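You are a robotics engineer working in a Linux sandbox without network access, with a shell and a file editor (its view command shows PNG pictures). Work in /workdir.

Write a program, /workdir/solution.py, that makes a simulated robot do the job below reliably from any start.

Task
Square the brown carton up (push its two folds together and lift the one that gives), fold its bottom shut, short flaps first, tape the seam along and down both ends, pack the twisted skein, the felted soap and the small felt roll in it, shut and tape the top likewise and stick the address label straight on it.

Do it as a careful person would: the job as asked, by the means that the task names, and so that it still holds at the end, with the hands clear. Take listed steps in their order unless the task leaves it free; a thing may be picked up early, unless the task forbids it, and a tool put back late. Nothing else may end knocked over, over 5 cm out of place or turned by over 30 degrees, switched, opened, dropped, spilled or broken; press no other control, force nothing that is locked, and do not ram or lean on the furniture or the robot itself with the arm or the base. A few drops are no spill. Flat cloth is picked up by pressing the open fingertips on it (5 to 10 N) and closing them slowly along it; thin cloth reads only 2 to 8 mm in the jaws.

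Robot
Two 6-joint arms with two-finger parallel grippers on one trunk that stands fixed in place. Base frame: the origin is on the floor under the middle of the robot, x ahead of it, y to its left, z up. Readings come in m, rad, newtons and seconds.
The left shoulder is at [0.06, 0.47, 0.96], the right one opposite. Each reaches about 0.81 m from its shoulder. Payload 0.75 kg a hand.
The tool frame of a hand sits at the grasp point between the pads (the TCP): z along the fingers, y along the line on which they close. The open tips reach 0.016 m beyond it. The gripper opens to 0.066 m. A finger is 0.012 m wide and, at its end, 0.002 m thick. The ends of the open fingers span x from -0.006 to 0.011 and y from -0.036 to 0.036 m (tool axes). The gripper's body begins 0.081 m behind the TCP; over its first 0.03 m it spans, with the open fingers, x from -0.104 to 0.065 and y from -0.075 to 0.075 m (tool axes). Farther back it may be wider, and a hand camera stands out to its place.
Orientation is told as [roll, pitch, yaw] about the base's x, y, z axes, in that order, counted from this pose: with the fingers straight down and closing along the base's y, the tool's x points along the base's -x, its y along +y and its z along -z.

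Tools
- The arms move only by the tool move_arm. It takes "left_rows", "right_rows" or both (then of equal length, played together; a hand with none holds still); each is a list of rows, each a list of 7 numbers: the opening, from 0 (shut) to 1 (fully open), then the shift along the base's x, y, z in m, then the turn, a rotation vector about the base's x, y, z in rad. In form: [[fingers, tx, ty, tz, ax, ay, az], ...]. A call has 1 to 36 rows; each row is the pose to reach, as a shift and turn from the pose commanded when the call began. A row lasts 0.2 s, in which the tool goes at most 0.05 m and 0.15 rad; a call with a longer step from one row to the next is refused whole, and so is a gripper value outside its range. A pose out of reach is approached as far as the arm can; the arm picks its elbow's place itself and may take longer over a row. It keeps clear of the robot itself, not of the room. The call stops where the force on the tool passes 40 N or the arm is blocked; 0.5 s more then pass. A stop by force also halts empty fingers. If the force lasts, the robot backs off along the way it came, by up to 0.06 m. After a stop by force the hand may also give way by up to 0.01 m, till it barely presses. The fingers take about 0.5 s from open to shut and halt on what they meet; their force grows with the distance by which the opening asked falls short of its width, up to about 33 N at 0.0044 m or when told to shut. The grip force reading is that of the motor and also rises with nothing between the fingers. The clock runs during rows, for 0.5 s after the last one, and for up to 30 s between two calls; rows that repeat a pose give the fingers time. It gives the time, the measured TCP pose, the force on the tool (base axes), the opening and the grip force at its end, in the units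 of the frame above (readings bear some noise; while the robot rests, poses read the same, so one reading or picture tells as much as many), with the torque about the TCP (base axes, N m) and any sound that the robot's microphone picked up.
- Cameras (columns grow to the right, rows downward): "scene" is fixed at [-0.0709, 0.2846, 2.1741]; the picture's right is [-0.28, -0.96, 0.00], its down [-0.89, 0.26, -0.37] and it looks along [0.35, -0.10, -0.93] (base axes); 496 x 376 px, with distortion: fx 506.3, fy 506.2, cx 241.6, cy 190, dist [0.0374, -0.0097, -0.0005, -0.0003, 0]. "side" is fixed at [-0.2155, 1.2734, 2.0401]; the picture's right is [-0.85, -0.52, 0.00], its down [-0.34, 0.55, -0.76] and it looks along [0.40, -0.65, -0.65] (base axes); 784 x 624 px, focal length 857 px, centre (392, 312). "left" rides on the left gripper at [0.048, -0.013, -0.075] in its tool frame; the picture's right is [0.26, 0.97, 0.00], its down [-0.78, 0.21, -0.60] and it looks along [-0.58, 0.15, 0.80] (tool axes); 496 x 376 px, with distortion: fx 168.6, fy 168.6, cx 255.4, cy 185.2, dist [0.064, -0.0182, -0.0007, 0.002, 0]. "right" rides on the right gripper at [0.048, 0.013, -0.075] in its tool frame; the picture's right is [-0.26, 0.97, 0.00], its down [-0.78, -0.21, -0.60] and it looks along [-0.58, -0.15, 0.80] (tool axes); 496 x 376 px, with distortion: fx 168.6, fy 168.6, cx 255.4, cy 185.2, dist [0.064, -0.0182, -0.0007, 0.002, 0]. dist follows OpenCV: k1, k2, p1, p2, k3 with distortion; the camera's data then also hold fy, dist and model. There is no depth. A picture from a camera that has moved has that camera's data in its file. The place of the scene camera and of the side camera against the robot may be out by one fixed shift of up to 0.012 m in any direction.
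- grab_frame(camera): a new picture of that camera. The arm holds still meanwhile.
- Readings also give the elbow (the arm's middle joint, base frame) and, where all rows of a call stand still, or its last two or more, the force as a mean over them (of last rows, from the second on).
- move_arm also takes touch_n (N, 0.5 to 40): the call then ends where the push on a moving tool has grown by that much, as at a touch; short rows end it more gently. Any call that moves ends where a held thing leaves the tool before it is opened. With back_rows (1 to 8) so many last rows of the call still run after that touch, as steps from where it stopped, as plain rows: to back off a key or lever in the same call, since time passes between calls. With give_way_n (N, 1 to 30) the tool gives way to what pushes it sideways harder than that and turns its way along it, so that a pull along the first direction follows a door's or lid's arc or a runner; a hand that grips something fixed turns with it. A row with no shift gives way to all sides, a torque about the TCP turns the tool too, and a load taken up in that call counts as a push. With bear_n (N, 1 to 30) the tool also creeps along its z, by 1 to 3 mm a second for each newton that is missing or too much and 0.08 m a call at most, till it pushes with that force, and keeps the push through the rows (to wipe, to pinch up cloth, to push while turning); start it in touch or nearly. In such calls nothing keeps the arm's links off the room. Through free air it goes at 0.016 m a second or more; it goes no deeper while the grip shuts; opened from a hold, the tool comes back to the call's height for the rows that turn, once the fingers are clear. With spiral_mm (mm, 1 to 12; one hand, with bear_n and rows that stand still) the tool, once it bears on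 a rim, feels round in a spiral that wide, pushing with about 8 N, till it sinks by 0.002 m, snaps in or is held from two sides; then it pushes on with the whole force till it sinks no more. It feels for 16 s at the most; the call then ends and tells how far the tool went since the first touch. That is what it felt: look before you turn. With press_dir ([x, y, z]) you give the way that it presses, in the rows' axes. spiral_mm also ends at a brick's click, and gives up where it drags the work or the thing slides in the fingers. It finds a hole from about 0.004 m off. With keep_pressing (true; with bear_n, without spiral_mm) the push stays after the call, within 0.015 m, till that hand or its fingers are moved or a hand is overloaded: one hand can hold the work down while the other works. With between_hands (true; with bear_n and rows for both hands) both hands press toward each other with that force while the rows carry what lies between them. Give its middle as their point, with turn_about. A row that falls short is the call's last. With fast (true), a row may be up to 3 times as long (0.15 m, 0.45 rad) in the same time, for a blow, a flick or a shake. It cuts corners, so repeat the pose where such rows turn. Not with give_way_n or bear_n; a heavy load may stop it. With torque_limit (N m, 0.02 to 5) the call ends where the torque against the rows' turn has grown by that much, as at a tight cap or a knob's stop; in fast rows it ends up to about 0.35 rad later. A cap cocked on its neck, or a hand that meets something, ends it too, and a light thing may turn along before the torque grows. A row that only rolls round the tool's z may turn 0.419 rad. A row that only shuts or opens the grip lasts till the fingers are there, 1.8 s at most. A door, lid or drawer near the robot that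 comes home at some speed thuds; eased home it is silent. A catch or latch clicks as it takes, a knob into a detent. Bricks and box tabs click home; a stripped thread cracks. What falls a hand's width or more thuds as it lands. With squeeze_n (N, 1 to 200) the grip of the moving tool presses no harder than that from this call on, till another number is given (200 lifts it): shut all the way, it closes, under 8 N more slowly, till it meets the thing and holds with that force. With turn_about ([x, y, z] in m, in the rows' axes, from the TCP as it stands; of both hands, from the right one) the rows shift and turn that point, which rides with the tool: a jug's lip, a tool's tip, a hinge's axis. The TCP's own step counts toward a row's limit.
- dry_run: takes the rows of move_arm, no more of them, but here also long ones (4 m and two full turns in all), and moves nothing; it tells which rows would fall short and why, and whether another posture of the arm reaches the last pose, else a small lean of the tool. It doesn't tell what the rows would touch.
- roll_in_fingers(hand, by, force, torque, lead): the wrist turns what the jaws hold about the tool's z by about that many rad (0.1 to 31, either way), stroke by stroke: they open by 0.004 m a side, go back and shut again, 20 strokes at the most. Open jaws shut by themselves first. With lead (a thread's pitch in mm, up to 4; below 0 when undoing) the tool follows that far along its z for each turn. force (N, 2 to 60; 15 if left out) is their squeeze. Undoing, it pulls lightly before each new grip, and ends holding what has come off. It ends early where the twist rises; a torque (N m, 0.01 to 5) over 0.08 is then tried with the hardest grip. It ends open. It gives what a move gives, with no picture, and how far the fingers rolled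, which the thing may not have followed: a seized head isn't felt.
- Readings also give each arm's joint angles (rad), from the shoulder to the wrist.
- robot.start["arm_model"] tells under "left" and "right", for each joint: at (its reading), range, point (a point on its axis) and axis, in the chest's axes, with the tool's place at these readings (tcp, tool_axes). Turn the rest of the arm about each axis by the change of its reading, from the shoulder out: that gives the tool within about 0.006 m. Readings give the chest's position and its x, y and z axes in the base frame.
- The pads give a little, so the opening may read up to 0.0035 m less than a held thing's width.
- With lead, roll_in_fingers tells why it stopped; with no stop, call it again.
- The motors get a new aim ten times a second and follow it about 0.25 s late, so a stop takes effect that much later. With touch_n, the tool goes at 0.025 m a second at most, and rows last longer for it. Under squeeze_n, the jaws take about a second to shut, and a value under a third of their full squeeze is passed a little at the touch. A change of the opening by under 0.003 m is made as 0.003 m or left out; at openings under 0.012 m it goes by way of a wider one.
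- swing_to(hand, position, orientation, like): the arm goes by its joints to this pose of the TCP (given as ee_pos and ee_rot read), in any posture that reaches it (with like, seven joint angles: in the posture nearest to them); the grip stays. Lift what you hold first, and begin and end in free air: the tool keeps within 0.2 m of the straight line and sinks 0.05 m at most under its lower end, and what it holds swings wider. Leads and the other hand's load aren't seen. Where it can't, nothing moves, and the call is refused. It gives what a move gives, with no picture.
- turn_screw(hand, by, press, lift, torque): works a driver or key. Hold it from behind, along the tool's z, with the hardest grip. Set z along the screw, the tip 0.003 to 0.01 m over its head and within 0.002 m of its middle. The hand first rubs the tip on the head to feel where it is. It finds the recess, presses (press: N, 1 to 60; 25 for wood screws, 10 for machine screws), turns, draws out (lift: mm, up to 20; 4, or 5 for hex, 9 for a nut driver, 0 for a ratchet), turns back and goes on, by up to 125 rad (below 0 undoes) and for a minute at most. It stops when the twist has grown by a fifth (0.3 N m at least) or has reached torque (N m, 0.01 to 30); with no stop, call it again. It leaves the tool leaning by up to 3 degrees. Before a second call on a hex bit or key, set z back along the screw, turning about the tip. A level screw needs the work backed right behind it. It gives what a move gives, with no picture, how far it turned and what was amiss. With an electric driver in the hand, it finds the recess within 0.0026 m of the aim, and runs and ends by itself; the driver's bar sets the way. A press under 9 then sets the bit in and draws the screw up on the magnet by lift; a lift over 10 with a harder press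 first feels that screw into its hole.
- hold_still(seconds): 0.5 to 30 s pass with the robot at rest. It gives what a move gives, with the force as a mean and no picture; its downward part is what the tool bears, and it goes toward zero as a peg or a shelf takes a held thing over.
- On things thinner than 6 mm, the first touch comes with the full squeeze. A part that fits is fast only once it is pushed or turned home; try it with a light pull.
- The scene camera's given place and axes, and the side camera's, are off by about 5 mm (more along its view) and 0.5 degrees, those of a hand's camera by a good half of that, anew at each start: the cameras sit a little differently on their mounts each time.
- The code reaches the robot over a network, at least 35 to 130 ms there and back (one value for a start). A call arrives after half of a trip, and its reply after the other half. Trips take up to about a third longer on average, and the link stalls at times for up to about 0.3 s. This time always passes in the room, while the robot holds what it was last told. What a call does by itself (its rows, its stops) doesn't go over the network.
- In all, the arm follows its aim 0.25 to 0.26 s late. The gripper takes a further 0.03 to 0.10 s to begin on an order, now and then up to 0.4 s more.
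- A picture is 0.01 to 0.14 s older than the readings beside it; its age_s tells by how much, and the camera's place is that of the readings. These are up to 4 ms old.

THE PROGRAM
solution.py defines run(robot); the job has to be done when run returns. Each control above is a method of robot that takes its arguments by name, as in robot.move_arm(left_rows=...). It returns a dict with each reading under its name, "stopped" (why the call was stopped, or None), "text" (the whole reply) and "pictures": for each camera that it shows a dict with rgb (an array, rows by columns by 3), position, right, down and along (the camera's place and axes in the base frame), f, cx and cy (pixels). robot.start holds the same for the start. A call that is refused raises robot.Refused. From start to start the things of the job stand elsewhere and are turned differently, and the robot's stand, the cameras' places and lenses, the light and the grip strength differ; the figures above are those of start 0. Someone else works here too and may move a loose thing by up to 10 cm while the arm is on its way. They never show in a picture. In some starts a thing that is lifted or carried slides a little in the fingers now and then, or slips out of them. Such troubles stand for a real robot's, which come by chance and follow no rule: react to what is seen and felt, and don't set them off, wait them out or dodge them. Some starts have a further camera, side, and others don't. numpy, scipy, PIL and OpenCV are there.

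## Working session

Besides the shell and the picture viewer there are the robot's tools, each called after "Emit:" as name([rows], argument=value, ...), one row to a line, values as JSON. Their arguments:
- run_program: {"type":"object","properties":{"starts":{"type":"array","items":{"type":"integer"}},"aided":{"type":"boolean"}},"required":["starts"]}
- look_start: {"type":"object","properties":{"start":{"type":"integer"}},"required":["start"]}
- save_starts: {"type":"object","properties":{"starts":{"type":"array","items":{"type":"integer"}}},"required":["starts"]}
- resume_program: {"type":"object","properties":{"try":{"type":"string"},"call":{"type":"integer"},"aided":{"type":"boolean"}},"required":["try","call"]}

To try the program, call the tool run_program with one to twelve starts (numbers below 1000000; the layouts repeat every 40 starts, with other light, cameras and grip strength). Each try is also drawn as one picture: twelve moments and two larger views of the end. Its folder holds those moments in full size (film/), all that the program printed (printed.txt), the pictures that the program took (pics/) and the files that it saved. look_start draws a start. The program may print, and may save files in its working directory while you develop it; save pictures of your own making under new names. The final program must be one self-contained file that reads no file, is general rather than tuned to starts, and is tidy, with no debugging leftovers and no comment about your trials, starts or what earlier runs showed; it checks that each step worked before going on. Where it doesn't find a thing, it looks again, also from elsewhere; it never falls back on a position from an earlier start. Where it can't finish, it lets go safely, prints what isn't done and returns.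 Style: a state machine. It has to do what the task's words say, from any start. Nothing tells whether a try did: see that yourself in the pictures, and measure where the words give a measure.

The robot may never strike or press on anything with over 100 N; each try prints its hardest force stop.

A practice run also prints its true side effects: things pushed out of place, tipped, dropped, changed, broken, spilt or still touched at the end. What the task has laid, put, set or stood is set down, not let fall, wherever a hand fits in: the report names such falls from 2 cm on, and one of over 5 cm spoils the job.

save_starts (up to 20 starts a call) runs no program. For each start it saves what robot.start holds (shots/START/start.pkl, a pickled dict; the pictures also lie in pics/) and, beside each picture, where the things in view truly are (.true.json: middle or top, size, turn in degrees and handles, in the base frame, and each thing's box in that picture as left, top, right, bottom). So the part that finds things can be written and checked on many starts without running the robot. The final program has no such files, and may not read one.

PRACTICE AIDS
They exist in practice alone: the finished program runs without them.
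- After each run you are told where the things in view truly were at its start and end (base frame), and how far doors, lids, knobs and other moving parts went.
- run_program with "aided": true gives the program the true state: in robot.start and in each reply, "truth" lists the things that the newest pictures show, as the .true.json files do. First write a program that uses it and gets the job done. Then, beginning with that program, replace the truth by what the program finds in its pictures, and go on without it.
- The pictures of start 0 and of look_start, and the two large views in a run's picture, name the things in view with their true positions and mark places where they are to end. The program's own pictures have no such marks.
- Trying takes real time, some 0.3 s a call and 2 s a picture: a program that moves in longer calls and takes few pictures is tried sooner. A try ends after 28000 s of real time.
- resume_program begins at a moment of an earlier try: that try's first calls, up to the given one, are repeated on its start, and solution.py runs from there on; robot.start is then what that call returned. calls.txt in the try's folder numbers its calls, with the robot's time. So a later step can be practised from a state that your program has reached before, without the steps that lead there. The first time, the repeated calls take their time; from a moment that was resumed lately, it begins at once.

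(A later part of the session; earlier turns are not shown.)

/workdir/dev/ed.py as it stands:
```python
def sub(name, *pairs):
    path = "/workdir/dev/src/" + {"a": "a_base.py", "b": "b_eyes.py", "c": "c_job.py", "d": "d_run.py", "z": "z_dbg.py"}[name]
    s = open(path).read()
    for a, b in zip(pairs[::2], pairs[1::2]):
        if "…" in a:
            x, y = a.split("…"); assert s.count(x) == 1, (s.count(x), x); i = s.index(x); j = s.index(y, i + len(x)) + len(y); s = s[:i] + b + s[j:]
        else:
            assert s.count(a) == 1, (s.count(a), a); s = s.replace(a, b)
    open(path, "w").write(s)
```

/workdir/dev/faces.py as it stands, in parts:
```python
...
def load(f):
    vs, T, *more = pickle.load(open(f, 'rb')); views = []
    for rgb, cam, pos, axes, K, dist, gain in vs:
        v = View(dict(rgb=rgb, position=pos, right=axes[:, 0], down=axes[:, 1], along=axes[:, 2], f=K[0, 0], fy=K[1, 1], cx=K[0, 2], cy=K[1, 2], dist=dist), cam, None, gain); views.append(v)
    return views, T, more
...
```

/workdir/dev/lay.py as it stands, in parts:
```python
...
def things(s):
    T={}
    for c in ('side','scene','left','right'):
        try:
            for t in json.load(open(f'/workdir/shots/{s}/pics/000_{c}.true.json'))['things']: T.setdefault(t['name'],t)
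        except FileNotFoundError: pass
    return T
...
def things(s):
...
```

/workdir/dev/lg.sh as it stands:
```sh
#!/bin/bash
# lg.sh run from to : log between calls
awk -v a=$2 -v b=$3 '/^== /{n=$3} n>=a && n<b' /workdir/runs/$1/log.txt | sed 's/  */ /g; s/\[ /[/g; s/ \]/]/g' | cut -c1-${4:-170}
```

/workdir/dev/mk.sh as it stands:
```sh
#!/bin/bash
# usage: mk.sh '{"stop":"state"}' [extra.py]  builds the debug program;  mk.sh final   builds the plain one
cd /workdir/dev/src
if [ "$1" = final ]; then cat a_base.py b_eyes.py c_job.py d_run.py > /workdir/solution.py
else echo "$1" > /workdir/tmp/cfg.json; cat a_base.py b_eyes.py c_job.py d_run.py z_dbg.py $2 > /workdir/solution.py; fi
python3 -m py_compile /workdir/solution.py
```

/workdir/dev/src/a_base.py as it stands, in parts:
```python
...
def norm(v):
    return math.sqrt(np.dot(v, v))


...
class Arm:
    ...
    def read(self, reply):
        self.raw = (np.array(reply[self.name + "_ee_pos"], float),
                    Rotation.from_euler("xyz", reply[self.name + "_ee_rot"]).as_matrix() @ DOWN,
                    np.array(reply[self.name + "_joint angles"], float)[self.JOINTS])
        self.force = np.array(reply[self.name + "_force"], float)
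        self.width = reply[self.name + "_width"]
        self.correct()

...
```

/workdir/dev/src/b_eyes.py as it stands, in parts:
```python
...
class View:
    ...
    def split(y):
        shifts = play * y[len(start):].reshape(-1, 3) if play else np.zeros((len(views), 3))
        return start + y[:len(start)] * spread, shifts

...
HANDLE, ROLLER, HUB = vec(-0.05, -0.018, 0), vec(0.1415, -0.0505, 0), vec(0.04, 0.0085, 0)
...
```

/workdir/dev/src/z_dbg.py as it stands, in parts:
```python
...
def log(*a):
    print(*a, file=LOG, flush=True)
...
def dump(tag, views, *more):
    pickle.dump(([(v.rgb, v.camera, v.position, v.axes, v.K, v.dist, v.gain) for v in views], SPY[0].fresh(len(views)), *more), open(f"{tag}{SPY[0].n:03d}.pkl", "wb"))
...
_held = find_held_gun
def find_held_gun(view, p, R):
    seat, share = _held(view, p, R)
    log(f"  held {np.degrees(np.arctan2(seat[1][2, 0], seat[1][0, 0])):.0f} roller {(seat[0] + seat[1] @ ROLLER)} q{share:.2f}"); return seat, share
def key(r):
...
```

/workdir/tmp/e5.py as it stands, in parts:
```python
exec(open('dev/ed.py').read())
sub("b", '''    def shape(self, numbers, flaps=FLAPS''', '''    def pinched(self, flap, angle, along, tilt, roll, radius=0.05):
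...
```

View /workdir/tmp/a.png

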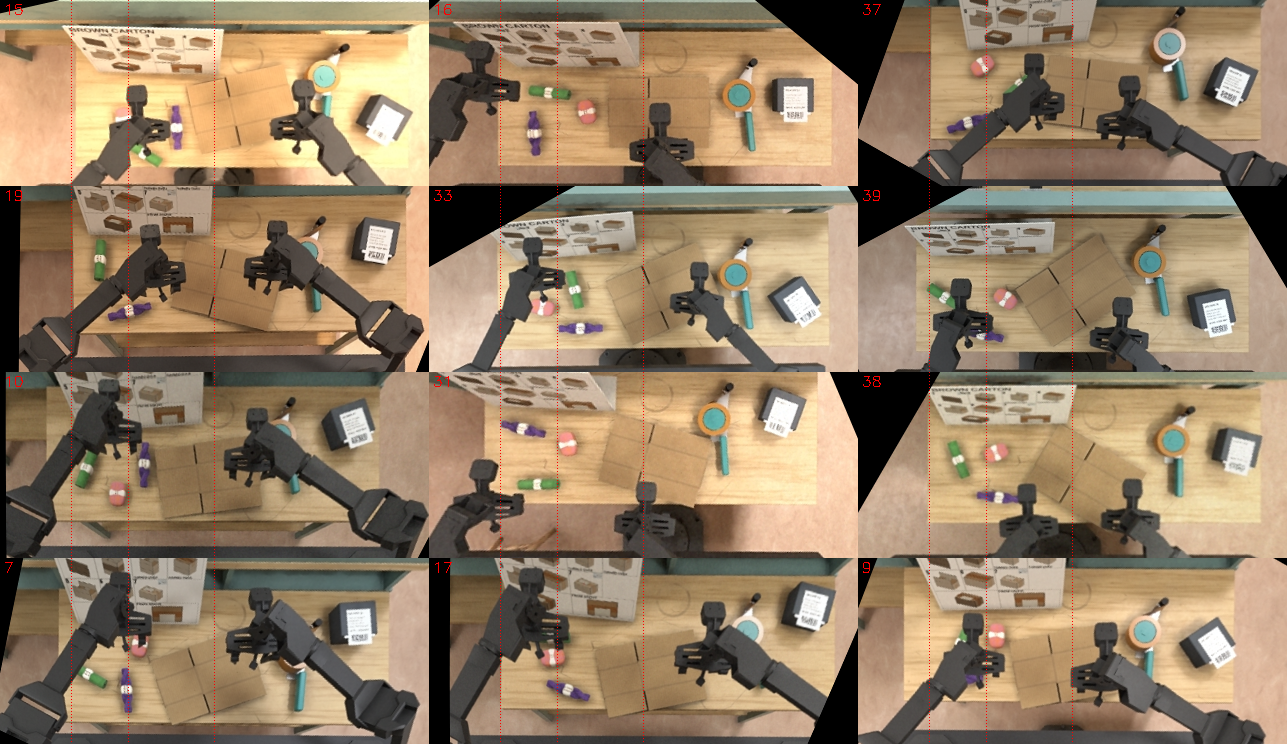

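```bash
cd /workdir; cat > tmp/mv.py <<'E'
import glob,pickle,re,sys,numpy as np
sys.path.insert(0,'dev'); import lay
N=['twisted skein','small felt roll','felted soap','teal tape gun','address label','brown carton']
for d in sorted(glob.glob('runs/*_start*')):
    r=int(d[5:8]); 
    if r not in (98,99,100,115,117) and r<int(sys.argv[1]): continue
    if r<int(sys.argv[1]) and int(sys.argv[1])>118: continue
    s=int(d.split('start')[1]); last={n:t['centre'] for n,t in lay.things(s%40).items() if n in N}; out=[]
    for f in sorted(glob.glob(d+'/fit*.pkl')+glob.glob(d+'/spot*.pkl'),key=lambda f:int(re.findall(r'(\d+).pkl',f)[0])):
        T=pickle.load(open(f,'rb'))[1]
        for n in N[:5]:
            if n in T:
                c=T[n]['centre']
                if n in last and last[n] is not None and np.linalg.norm(np.subtract(c,last[n]))>0.02:
                    dd=np.linalg.norm(np.subtract(c,last[n]))
                    if dd<0.12 and abs(c[2]-last[n][2])<0.004: out.append(f"{n.split()[-1]}@{f.split('/')[-1][:-4]} {dd:.2f}")
                    else: last[n]=None; continue
                if last.get(n,1) is not None: last[n]=c
    fl=re.findall(r"flat .*\((\[.*\])",open(d+'/log.txt').read())[:1]
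    if fl and np.linalg.norm(np.subtract(eval(fl[0]),lay.things(s%40)['brown carton']['centre']))>0.01: out.append('carton '+fl[0])
    if out: print(d[5:],out)
E
python3 tmp/mv.py 118; du -sh runs; df -h /workdir | tail -1
```

```text
098_start6 ['gun@fit461 0.08']
115_start8 ['skein@fit064 0.02']
117_start15 ['skein@fit072 0.02']
117_start16 ['soap@fit115 0.05']
4.4G	runs
/dev/vda        252G  6.0G   76G   8% /
```

```bash
cd /workdir; dev/lg.sh 117_start15 0 49 | grep "flat\|==\|spot\|choose"; dev/lg.sh 117_start16 31 111 | grep "flat\|==\|square:\|make_room:" | awk '!(/flat/ && p==$NF) {print} /flat/{p=$NF}' | cut -c1-150
```

```text
== survey 0
 flat [0.414 -0.011 -79.378] 0.63 ([0.417, -0.014, 0.742], -77.0)
 spot skein [0.36 0.146 3.055] 0.77 err [-9. 2.] 0
 spot roll [0.271 0.255 58.27] 0.85 err [-10. 1.] 0
 spot soap [0.388 0.325 10.085] 0.69 err [-9. -0.] 2
 spot gun [0.489 -0.346 -6.683] 0.59 err [-15. 8.] -1
 spot label [0.371 -0.529 -29.89] 0.86 err [-9. 9.] 0
== make_room 31
 choose left [-0.03, -52.833, 6.0] [0.9 0.8 1.1 0. 1.1 -0.] 0.68
 choose right [0.07, 47.223, 0.0] [0.8 0.8 1.1 0. 1.2 -0.] 0.06
 choose right [0.07, 47.223, 0.0] [0.8 0.8 1.1 0. 1.2 -0.] 0.06
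 flat [0.406 -0.01 -76.798] 0.71 ([0.417, -0.014, 0.742], -77.0)
 flat [0.405 -0.012 -76.936] 0.69 ([0.417, -0.014, 0.742], -77.0)
 flat [0.406 -0.01 -77.047] 0.70 ([0.417, -0.014, 0.742], -77.0)
 flat [0.405 -0.012 -76.965] 0.68 ([0.417, -0.014, 0.742], -77.0)
== inspect_lying 35
 flat [0.407 -0.01 -77.54] 0.78 ([0.417, -0.014, 0.742], -77.0)
 flat [0.409 -0.012 -77.94] 0.77 ([0.417, -0.014, 0.742], -77.0)
== make_room 39
 choose left [0.02, -54.84, 12.0] [1. 0.9 0.9 0. 1.1 -0.] 0.60
 choose right [0.07, 46.936, 0.0] [0.8 0.8 1.2 0. 1.2 -0.] 0.06
 choose right [0.07, 46.936, 0.0] [0.8 0.8 1.2 0. 1.2 -0.] 0.06
 flat [0.407 -0.011 -77.582] 0.71 ([0.417, -0.014, 0.742], -77.0)
 flat [0.406 -0.008 -77.669] 0.75 ([0.417, -0.014, 0.742], -77.0)
== inspect_lying 45
 flat [0.389 -0.02 -79.526] 0.79 ([0.399, -0.021, 0.742], -79.0)
 flat [0.391 -0.017 -79.957] 0.79 ([0.399, -0.021, 0.742], -79.0)
== make_room 31
 flat [0.419 0.011 -89.887] 0.73 ([0.415, 0.01, 0.742], -90.0)
 [36 59s make_room:1359] r [0.382 -0.036 0.748] e[-3 2 1] r0 F[5 2 6] w0.0659
 [37 61s make_room:1360] r [0.378 -0.033 0.822] e[-4 3 -6] r1 F[1 2 -4] w0.0659
== inspect_lying 37
 flat [0.379 0.041 -87.069] 0.85 ([0.376, 0.04, 0.742], -87.0)
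== make_room 41
== square 41
 [46 72s square:1390] l [0.376 0.164 0.767] e[3 -2 12] r1 F[-6 5 23] w0.0381 r [0.391 -0.23 0.755] e[-1 0 0] r0 F[2 0 3] w0.0
== recover 47
== inspect_lying 52
== make_room 56
== square 56
 [61 92s square:1390] l [0.372 0.168 0.768] e[0 0 0] r0 F[0 0 5] w0.039 r [0.392 -0.228 0.759] e[0 0 0] r0 F[2 1 -6] w0.0
 ^ raised in square:1390
== recover 61
== inspect_lying 67
== make_room 71
== square 71
 [76 111s square:1390] l [0.37 0.169 0.755] e[-2 -1 0] r1 F[0 0 3] w0.0394 r [0.393 -0.227 0.754] e[0 -1 -1] r0 F[1 0 2] w0.0
 [78 114s square:1392] l [0.374 0.164 0.742] e[2 -5 8] r1 F[-9 4 21] w0.0374 r [0.392 -0.227 0.738] e[-1 0 4] r0 F[-10 -8 21] w0.0
 [79 115s square:1394] l [0.373 0.168 0.743] e[1 -1 -2] r0 F[-2 -1 -2] w0.0394 r [0.391 -0.227 0.739] e[-2 -1 -3] r1 F[3 1 -6] w0.0
 [84 120s square:1396] l [0.377 0.146 0.747] e[3 -3 1] r0 F[-5 6 2] w0.0394 r [0.391 -0.204 0.742] e[-1 3 0] r0 F[-2 -2 2] w0.0
 [85 122s square:1398] l [0.363 0.114 0.755] e[-14 -31 8] r4 F[-3 4 0] w0.0394 r [0.375 -0.172 0.746] e[-16 31 4] r4 F[-2 -2 0] w0.0
 [86 126s square:1400] l [0.37 0.127 0.751] e[-7 -19 4] r2 F[5 -4 -4] w0.0394 r [0.378 -0.164 0.813] e[-11 21 1] r3 F[0 -1 -5] w0.0
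 [87 128s square:1402] l [0.375 0.134 0.751] e[-2 -12 4] r1 F[-5 6 2] w0.0394 r [0.384 -0.189 0.754] e[-7 14 3] r2 F[1 1 2] w0.0
 [88 130s square:1403] l [0.376 0.175 0.839] e[3 1 -3] r1 F[0 -2 -4] w0.0394 r [0.386 -0.228 0.843] e[0 2 -1] r0 F[0 1 -4] w0.0
== inspect_lying 88
 flat [0.376 0.07 -90.635] 0.87 ([0.373, 0.075, 0.742], -91.0)
== make_room 92
== square 92
 [97 140s square:1390] l [0.378 0.202 0.756] e[0 0 1] r0 F[1 -1 2] w0.0394 r [0.367 -0.193 0.755] e[-2 0 0] r0 F[0 1 2] w0.0
 [98 142s square:1392] l [0.376 0.203 0.736] e[-2 0 2] r1 F[-5 3 12] w0.0384 r [0.366 -0.195 0.738] e[-2 -2 4] r1 F[-12 -11 26] w0.0
 [99 142s square:1394] l [0.375 0.203 0.736] e[-2 0 -3] r1 F[2 -3 -5] w0.0394 r [0.366 -0.195 0.738] e[-3 -2 -3] r1 F[-1 0 0] w0.0
 [104 147s square:1396] l [0.378 0.18 0.739] e[0 -2 1] r0 F[-5 5 2] w0.0394 r [0.37 -0.172 0.741] e[0 1 0] r0 F[-4 -4 1] w0.0
 [105 149s square:1398] l [0.378 0.18 0.739] e[0 0 0] r0 F[-6 23 5] w0.0394 r [0.371 -0.171 0.742] e[1 1 1] r0 F[-2 -19 2] w0.0
 [106 153s square:1400] l [0.378 0.179 0.738] e[0 -1 -1] r0 F[8 5 -3] w0.0394 r [0.374 -0.152 0.813] e[3 1 2] r1 F[1 -10 -1] w0.0
 [107 156s square:1406] l [0.384 0.137 0.748] e[7 7 1] r2 F[-8 17 13] w0.0384 r [0.382 -0.074 0.879] e[10 7 23] r4 F[0 -7 17] w0.0
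 [108 158s square:1408] r [0.383 -0.069 0.879] e[0 5 4] r1 F[-3 -5 13] w0.0
 [109 161s square:1409] l [0.381 0.282 0.928] e[1 1 -1] r0 F[0 0 -4] w0.0394
 [110 166s square:1410] r [0.394 0.037 0.834] e[9 3 21] r3 F[-5 -11 20] w0.0
 [111 171s square:1411] r [0.385 -0.094 0.955] e[3 0 -4] r1 F[1 1 -3] w0.0
```

```bash
cd /workdir; cat > dev/tp.sh <<'E'
#!/bin/bash
/workdir/dev/lg.sh $1 $2 $3 150 | grep -v "travel\|^ fit\|spot\|REACH\|FIT" | sed 's/ w0.0\([0-9]*\)/ w\1/; s/ [0-9]*s roll_tape:[0-9]*//; s/ F\[[^]]*\]//; s/ roller \[[^ ]* \([^ ]*\) [^]]*\] q.*/ \1/; s/ r \[[^]]*\]//' | paste -sd'|' | sed 's/| heard/ H/g; s/| rips/ n/g; s/| held/ h/g' | tr '|' '\n'
E
chmod +x dev/tp.sh; dev/tp.sh 117_start13 158 206 | tail -19; dev/tp.sh 117_start13 487 518 | tail -7;  dev/tp.sh 117_start16 208 226; grep -h "^  tape" runs/117*/log.txt
```

```text
 choose left [-90.0] [0.5 0.7 1. 0.8 1.5 -0.1] 0.06
 [174 302s steady:1755] l [0.445 0.079 0.929] e[0 -1 3] r0 w
 [175 304s steady:1756] l [0.443 0.08 0.91] e[-2 0 -5] r1 w h 22 0.035
 [177] e[7 -1 -3] r3 w216 T0.43 g29 H rip, rip h 22 0.034
 [179] e[5 -3 -8] r3 w216 T0.44 g29 H rip, rip, rip h 25 0.032
 [181] e[2 0 -2] r2 w216 T0.51 g29 H rip n6 h 23 0.034
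 [183] e[20 -1 -8] r4 w23 T0.82 g29 H rip h 28 0.048
 [185] e[20 -5 -5] r5 w232 T0.94 g29 h 23 0.034
 [187] e[20 -7 3] r5 w232 T0.91 g29 n1 h 35 0.043
 [189] e[21 -6 -5] r4 w235 T0.90 g29 H rip h 40 0.044
 [191] e[22 -7 3] r5 w235 T0.89 g28 h 42 0.044
 [193] e[22 -7 4] r5 w235 T0.92 g29 n1 h 40 0.041
 [195] e[25 -9 -8] r5 w238 T0.98 g29 H rip h 46 0.052
 [197] e[27 -8 4] r6 w238 T0.95 g29 h 15 0.045
 [199] e[27 -9 3] r6 w241 T1.04 g29 n1 h 26 0.04
 [201] e[29 -11 -12] r5 w246 T1.03 g29 h 42 0.044
 [203] e[32 -10 -1] r6 w246 T0.96 g29 h 23 0.043
 [205] e[33 -9 1] r6 w246 T1.00 g29 n0
 [206 342s tape:1772] e[0 -4 1] r1 w235 T0.29 g28 H snap
 [508] e[6 -1 -6] r3 w218 T0.42 g29 H rip, rip, rip h 36 0.031
 [510] e[4 2 0] r2 w216 T0.53 g29 H rip, rip n7 h 34 0.035
 [512] e[14 -4 -23] r3 w232 T0.96 g29 H rip, snap, rip, snap, rip h 35 0.054
 [514] e[17 -1 0] r6 w244 T1.17 g29 H snap, rip h 32 0.057
 [516] e[15 -3 1] r5 w246 T1.02 g29 n4
 [517 876s tape:1772] e[0 -1 -9] r1 w23 T0.32 g29 H snap
 [518 878s tape:1775] l [0.488 0.151 0.896] e[0 0 -5] r0 w658
== right_gun 208 h 56 0.035
 choose right [0.04, -110.0] [1.1 -0.2 1.6 -0.3 1.1 -0.] 0.09 h 56 0.034
 [212 351s right_gun:1699] e[1 -1 2] r1 w218 T0.20 g20 h 45 0.035
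== tape 213
 choose right [] [0.7 0.3 1. 0.2 1. -0.5] 0.29 h 45 0.036
 [216] e[0 0 4] r1 w218 T0.07 g20 n0 h 44 0.037
 [218] e[-14 13 -7] r4 w227 T0.75 g20 n0 h 43 0.024
 [220] e[-16 15 2] r5 w24 T1.09 g20 H rip n1 h 44 0.019
 [222] e[-16 15 -7] r6 w243 T0.67 g20 H rip, rip h 20 0.037
 [224] e[-1 -2 -3] r0 w218 T0.30 g20 h 34 0.035
 FAR right hand row 1 (row 1: the arm can't take that pose from this posture; short by 0.005 m and 0.035 rad)
 TROUBLE right hand out of reach, approached as far as the arm can: row 1 (row 1: the arm can't take that pose from this posture; short by 0.005 m and
 [226] e[0 0 0] r0 w218 T0.26 g20
 ^ raised in roll_tape:1729
  tape [0.58 0.58 0.57 0.57 0.55 0.51 0.49 0.67 0.62 0.84 0.72]
  tape [0.57 0.57 0.56 0.55 0.52 0.51 0.48 0.51 0.48 0.82 0.69]
  tape [0.5  0.49 0.48 0.47 0.48 0.51 0.47 0.51 0.49 0.79 0.82]
  tape [0.62 0.64 0.62 0.63 0.66 0.65 0.64 0.51 0.44 0.78 0.75]
  tape [0.52 0.52 0.51 0.52 0.5  0.48 0.48 0.48 0.46 0.8  0.81]
  tape [0.5  0.53 0.53 0.52 0.49 0.49 0.48 0.42 0.41 0.64 0.6 ]
  tape [0.61 0.62 0.61 0.59 0.61 0.61 0.61 0.46 0.46 0.78 0.74]
  tape [0.63 0.62 0.6  0.6  0.6  0.59 0.58 0.38 0.38 0.59 0.56]
  tape [0.57 0.57 0.56 0.57 0.55 0.53 0.52 0.65 0.61 0.77 0.74]
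  tape [0.57 0.58 0.55 0.55 0.54 0.53 0.51 0.53 0.46 0.69 0.65]
```

```bash
cd /workdir; cat > dev/rp.sh <<'E'
#!/bin/bash
grep -A2 "roll_tape:\|tape:\|held" /workdir/runs/$1/log.txt | grep "tape:\|^      \|heard\|held" | grep -v REACH | sed 's/  */ /g; s/ [fblr][tb]-\?[0-9.]*//g; s/W[b0-9.]* //g; s/ [lr] \[[^]]*\]//g; s/ w0.0/ w/; s/ [0-9]*s [a-z_]*:[0-9]*//; s/\[ /[/g; s/\. / /g; s/ F\[[^]]*\]//; s/ roller \[[^ ]* \([^ ]*\) [^]]*\]/ \1/; s/ t90//; s/ROLLER //; s/heard//; s/ g[0-9]*//; s/0\.\([0-9]\{3\}\)/\1/g' | paste -sd' ' | sed 's/ \[\([0-9]*\)\]/\n\1/g; s/  */ /g' | cut -c1-190
E
chmod +x dev/rp.sh; python3 - <<'E'
exec(open('dev/ed.py').read())
sub("z", '''    seat, share = _held(view, p, R)
''', '''    seat, share = _held(view, p, R); dump("held", [view], p, R, seat)
''')
E
dev/mk.sh '{"stop":"right_gun","nth":1,"peek":["roll_tape"],"every":3,"cams":["scene"]}'
```

```text
(no output)
```

Emit:
resume_program(try="117_start13", call=158, aided=true)

```text
start 13: the program ran to its end; ended at 351 s after 55 calls; force stops 0; side effects: order back bottom is still touched; order front bottom is still touched; order gun is still touched; picture: runs/118_start13/film.png
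truly, at the start (base frame, m): brown carton middle [0.443, 0.173, 0.742], turned -70.0 degrees; twisted skein middle [0.484, 0.596, 0.758], turned 59.0 degrees; brown carton inside top [0.401, 0.158, 0.813], turned -70.0 degrees; felted soap middle [0.47, 0.378, 0.756], turned 27.0 degrees; small felt roll middle [0.594, 0.383, 0.759], turned -94.0 degrees; address label middle [0.596, -0.326, 0.815], turned -115.0 degrees; brown carton back bottom flap middle [0.411, 0.012, 0.751], turned to 0.0 degrees (shut 90.0, open 0.0); brown carton front bottom flap middle [0.362, 0.143, 0.742], turned to 0.0 degrees (shut 90.0, open 0.0); brown carton left bottom flap middle [0.353, 0.177, 0.748], turned to 0.0 degrees (shut 90.0, open 0.0); brown carton back wall middle [0.492, 0.042, 0.751], turned to 178.0 degrees (shut 90.0, open 0.0); brown carton left wall middle [0.431, 0.206, 0.748], turned to 2.0 degrees (shut 90.0, open 0.0); brown carton back top flap middle [0.573, 0.072, 0.751], turned to 0.0 degrees (shut 90.0, open 0.0); brown carton front top flap middle [0.524, 0.203, 0.742], turned to 0.0 degrees (shut 90.0, open 0.0); brown carton left top flap middle [0.508, 0.235, 0.748], turned to 0.0 degrees (shut 90.0, open 0.0); teal tape gun middle [0.591, -0.128, 0.769], turned 9.0 degrees; leaflet middle [0.716, 0.388, 0.887], turned -86.0 degrees
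truly, at the end (base frame, m): brown carton middle [0.37, -0.013, 0.86], turned -30.0 degrees; twisted skein middle [0.484, 0.596, 0.758], turned 59.0 degrees; brown carton inside top [0.406, 0.048, 0.906], turned -30.0 degrees; felted soap middle [0.47, 0.378, 0.756], turned 27.0 degrees; small felt roll middle [0.594, 0.383, 0.759], turned -94.0 degrees; address label middle [0.596, -0.326, 0.815], turned -115.0 degrees; brown carton left bottom flap middle [0.347, 0.081, 0.908], turned to 90.0 degrees (shut 90.0, open 0.0); brown carton left wall middle [0.317, 0.101, 0.861], turned to 87.2 degrees (shut 90.0, open 0.0); teal tape gun middle [0.586, -0.131, 0.866], turned 9.0 degrees; brown carton front bottom flap middle [0.388, 0.017, 0.911], turned to 90.3 degrees (shut 90.0, open 0.0); brown carton back bottom flap middle [0.43, 0.076, 0.912], turned to 90.3 degrees (shut 90.0, open 0.0); brown carton back wall middle [0.448, 0.107, 0.861], turned to 92.8 degrees (shut 90.0, open 0.0); brown carton left top flap middle [0.317, 0.102, 0.778], turned to -0.8 degrees (shut 90.0, open 0.0); brown carton right wall middle [0.501, -0.007, 0.861], turned to 87.2 degrees (shut 90.0, open 0.0); brown carton right bottom flap middle [0.471, 0.012, 0.908], turned to 90.0 degrees (shut 90.0, open 0.0); brown carton front top flap middle [0.374, -0.007, 0.775], turned to 10.8 degrees (shut 90.0, open 0.0)
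truly, parts that move: brown carton back bottom flap turns from 90 (shut) to 0 (open) degrees: 0 at the start, -1.4 to 90.3 on the way, 90.3 at the end; brown carton front bottom flap turns from 90 (shut) to 0 (open) degrees: 0 at the start, -4.8 to 90.7 on the way, 90.3 at the end; brown carton left bottom flap turns from 90 (shut) to 0 (open) degrees: 0 at the start, -1.9 to 108.5 on the way, 90 at the end; brown carton back wall turns from 90 (shut) to 0 (open) degrees: 178 at the start, 45 to 178 on the way, 92.8 at the end; brown carton left wall turns from 90 (shut) to 0 (open) degrees: 2 at the start, 2 to 135 on the way, 87.2 at the end; brown carton back top flap turns from 90 (shut) to 0 (open) degrees: 0 at the start, -1.9 to 1.4 on the way, -1.9 at the end; brown carton front top flap turns from 90 (shut) to 0 (open) degrees: 0 at the start, 0 to 21.2 on the way, 10.8 at the end; brown carton left top flap turns from 90 (shut) to 0 (open) degrees: 0 at the start, -4.6 to 0 on the way, -0.8 at the end
resumed 117_start13/state158.key tape 0.001
tape: right hand out of reach, approached as far as the arm can: row 4 (row 4: the arm can't take that pose from this posture; short by 0.004 m and 0.035 rad)
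  OFF 170 free_hands:1169 right q [ 0.89  0.26  1.54 -0.16  0.03 -0.26] aim [ 0.88  0.27  1.54 -1.84 -0.03  1.39]
  OFF 171 free_hands:1171 right q [ 0.88  0.11  1.75  0.11 -0.   -0.57] aim [ 0.88  0.11  1.76 -0.46 -0.06  0.  ]
  OFF 172 settle:403 right q [ 0.88  0.11  1.75  0.12 -0.   -0.58] aim [ 0.88  0.11  1.76 -0.46 -0.06  0.  ]
  tape [ 0.01  0.01 -0.    0.    0.01  0.23  0.5   0.65  0.61  0.02  0.03]
  REACH fold_left:1649 right short 0.009 to [ 0.482 -0.187  1.098] q [ 0.31  0.61  0.74  0.81  1.85 -1.54]
tape@158 recover@169 inspect@183 check_tape@187 left@195 take_gun@202 right_gun@209 -> right_gun
```

```bash
cd /workdir; dev/rp.sh 118_start13
```

```text
 held 26 035 q0.70 
161 e[0 0 3] r1 w216 T0.09 c [368, -015, 0.86] -31 t89 [145 0 -36.] psi -83 err [-1 3 3.] axis -0.6 -0.9 held 26 035 q0.73 
163 e[-14 14 -6] r4 w221 T0.77 rip c [368, -015, 0.86] -31 t89 [123 1 -51.] psi -86 err [-10 7 6.] axis 2.5 -0.2 held 23 027 q0.71 
165 e[-16 17 -8] r5 w227 T0.59 rip c [368, -015, 0.86] -31 t89 [125 5 -11.] psi -97 err [-13 5 4.] axis 3.5 -0.6 held 20 022 q0.70 
167 e[-2 -1 3] r1 w216 T0.28 rip c [368, -015, 0.86] -31 t89 [80 9 11.] psi -111 err [6 -12 5.] axis 1.1 -3.3 held 12 037 q0.68 
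169 e[0 0 0] r0 w216 T0.27 ^ raised in roll_tape:1729
```

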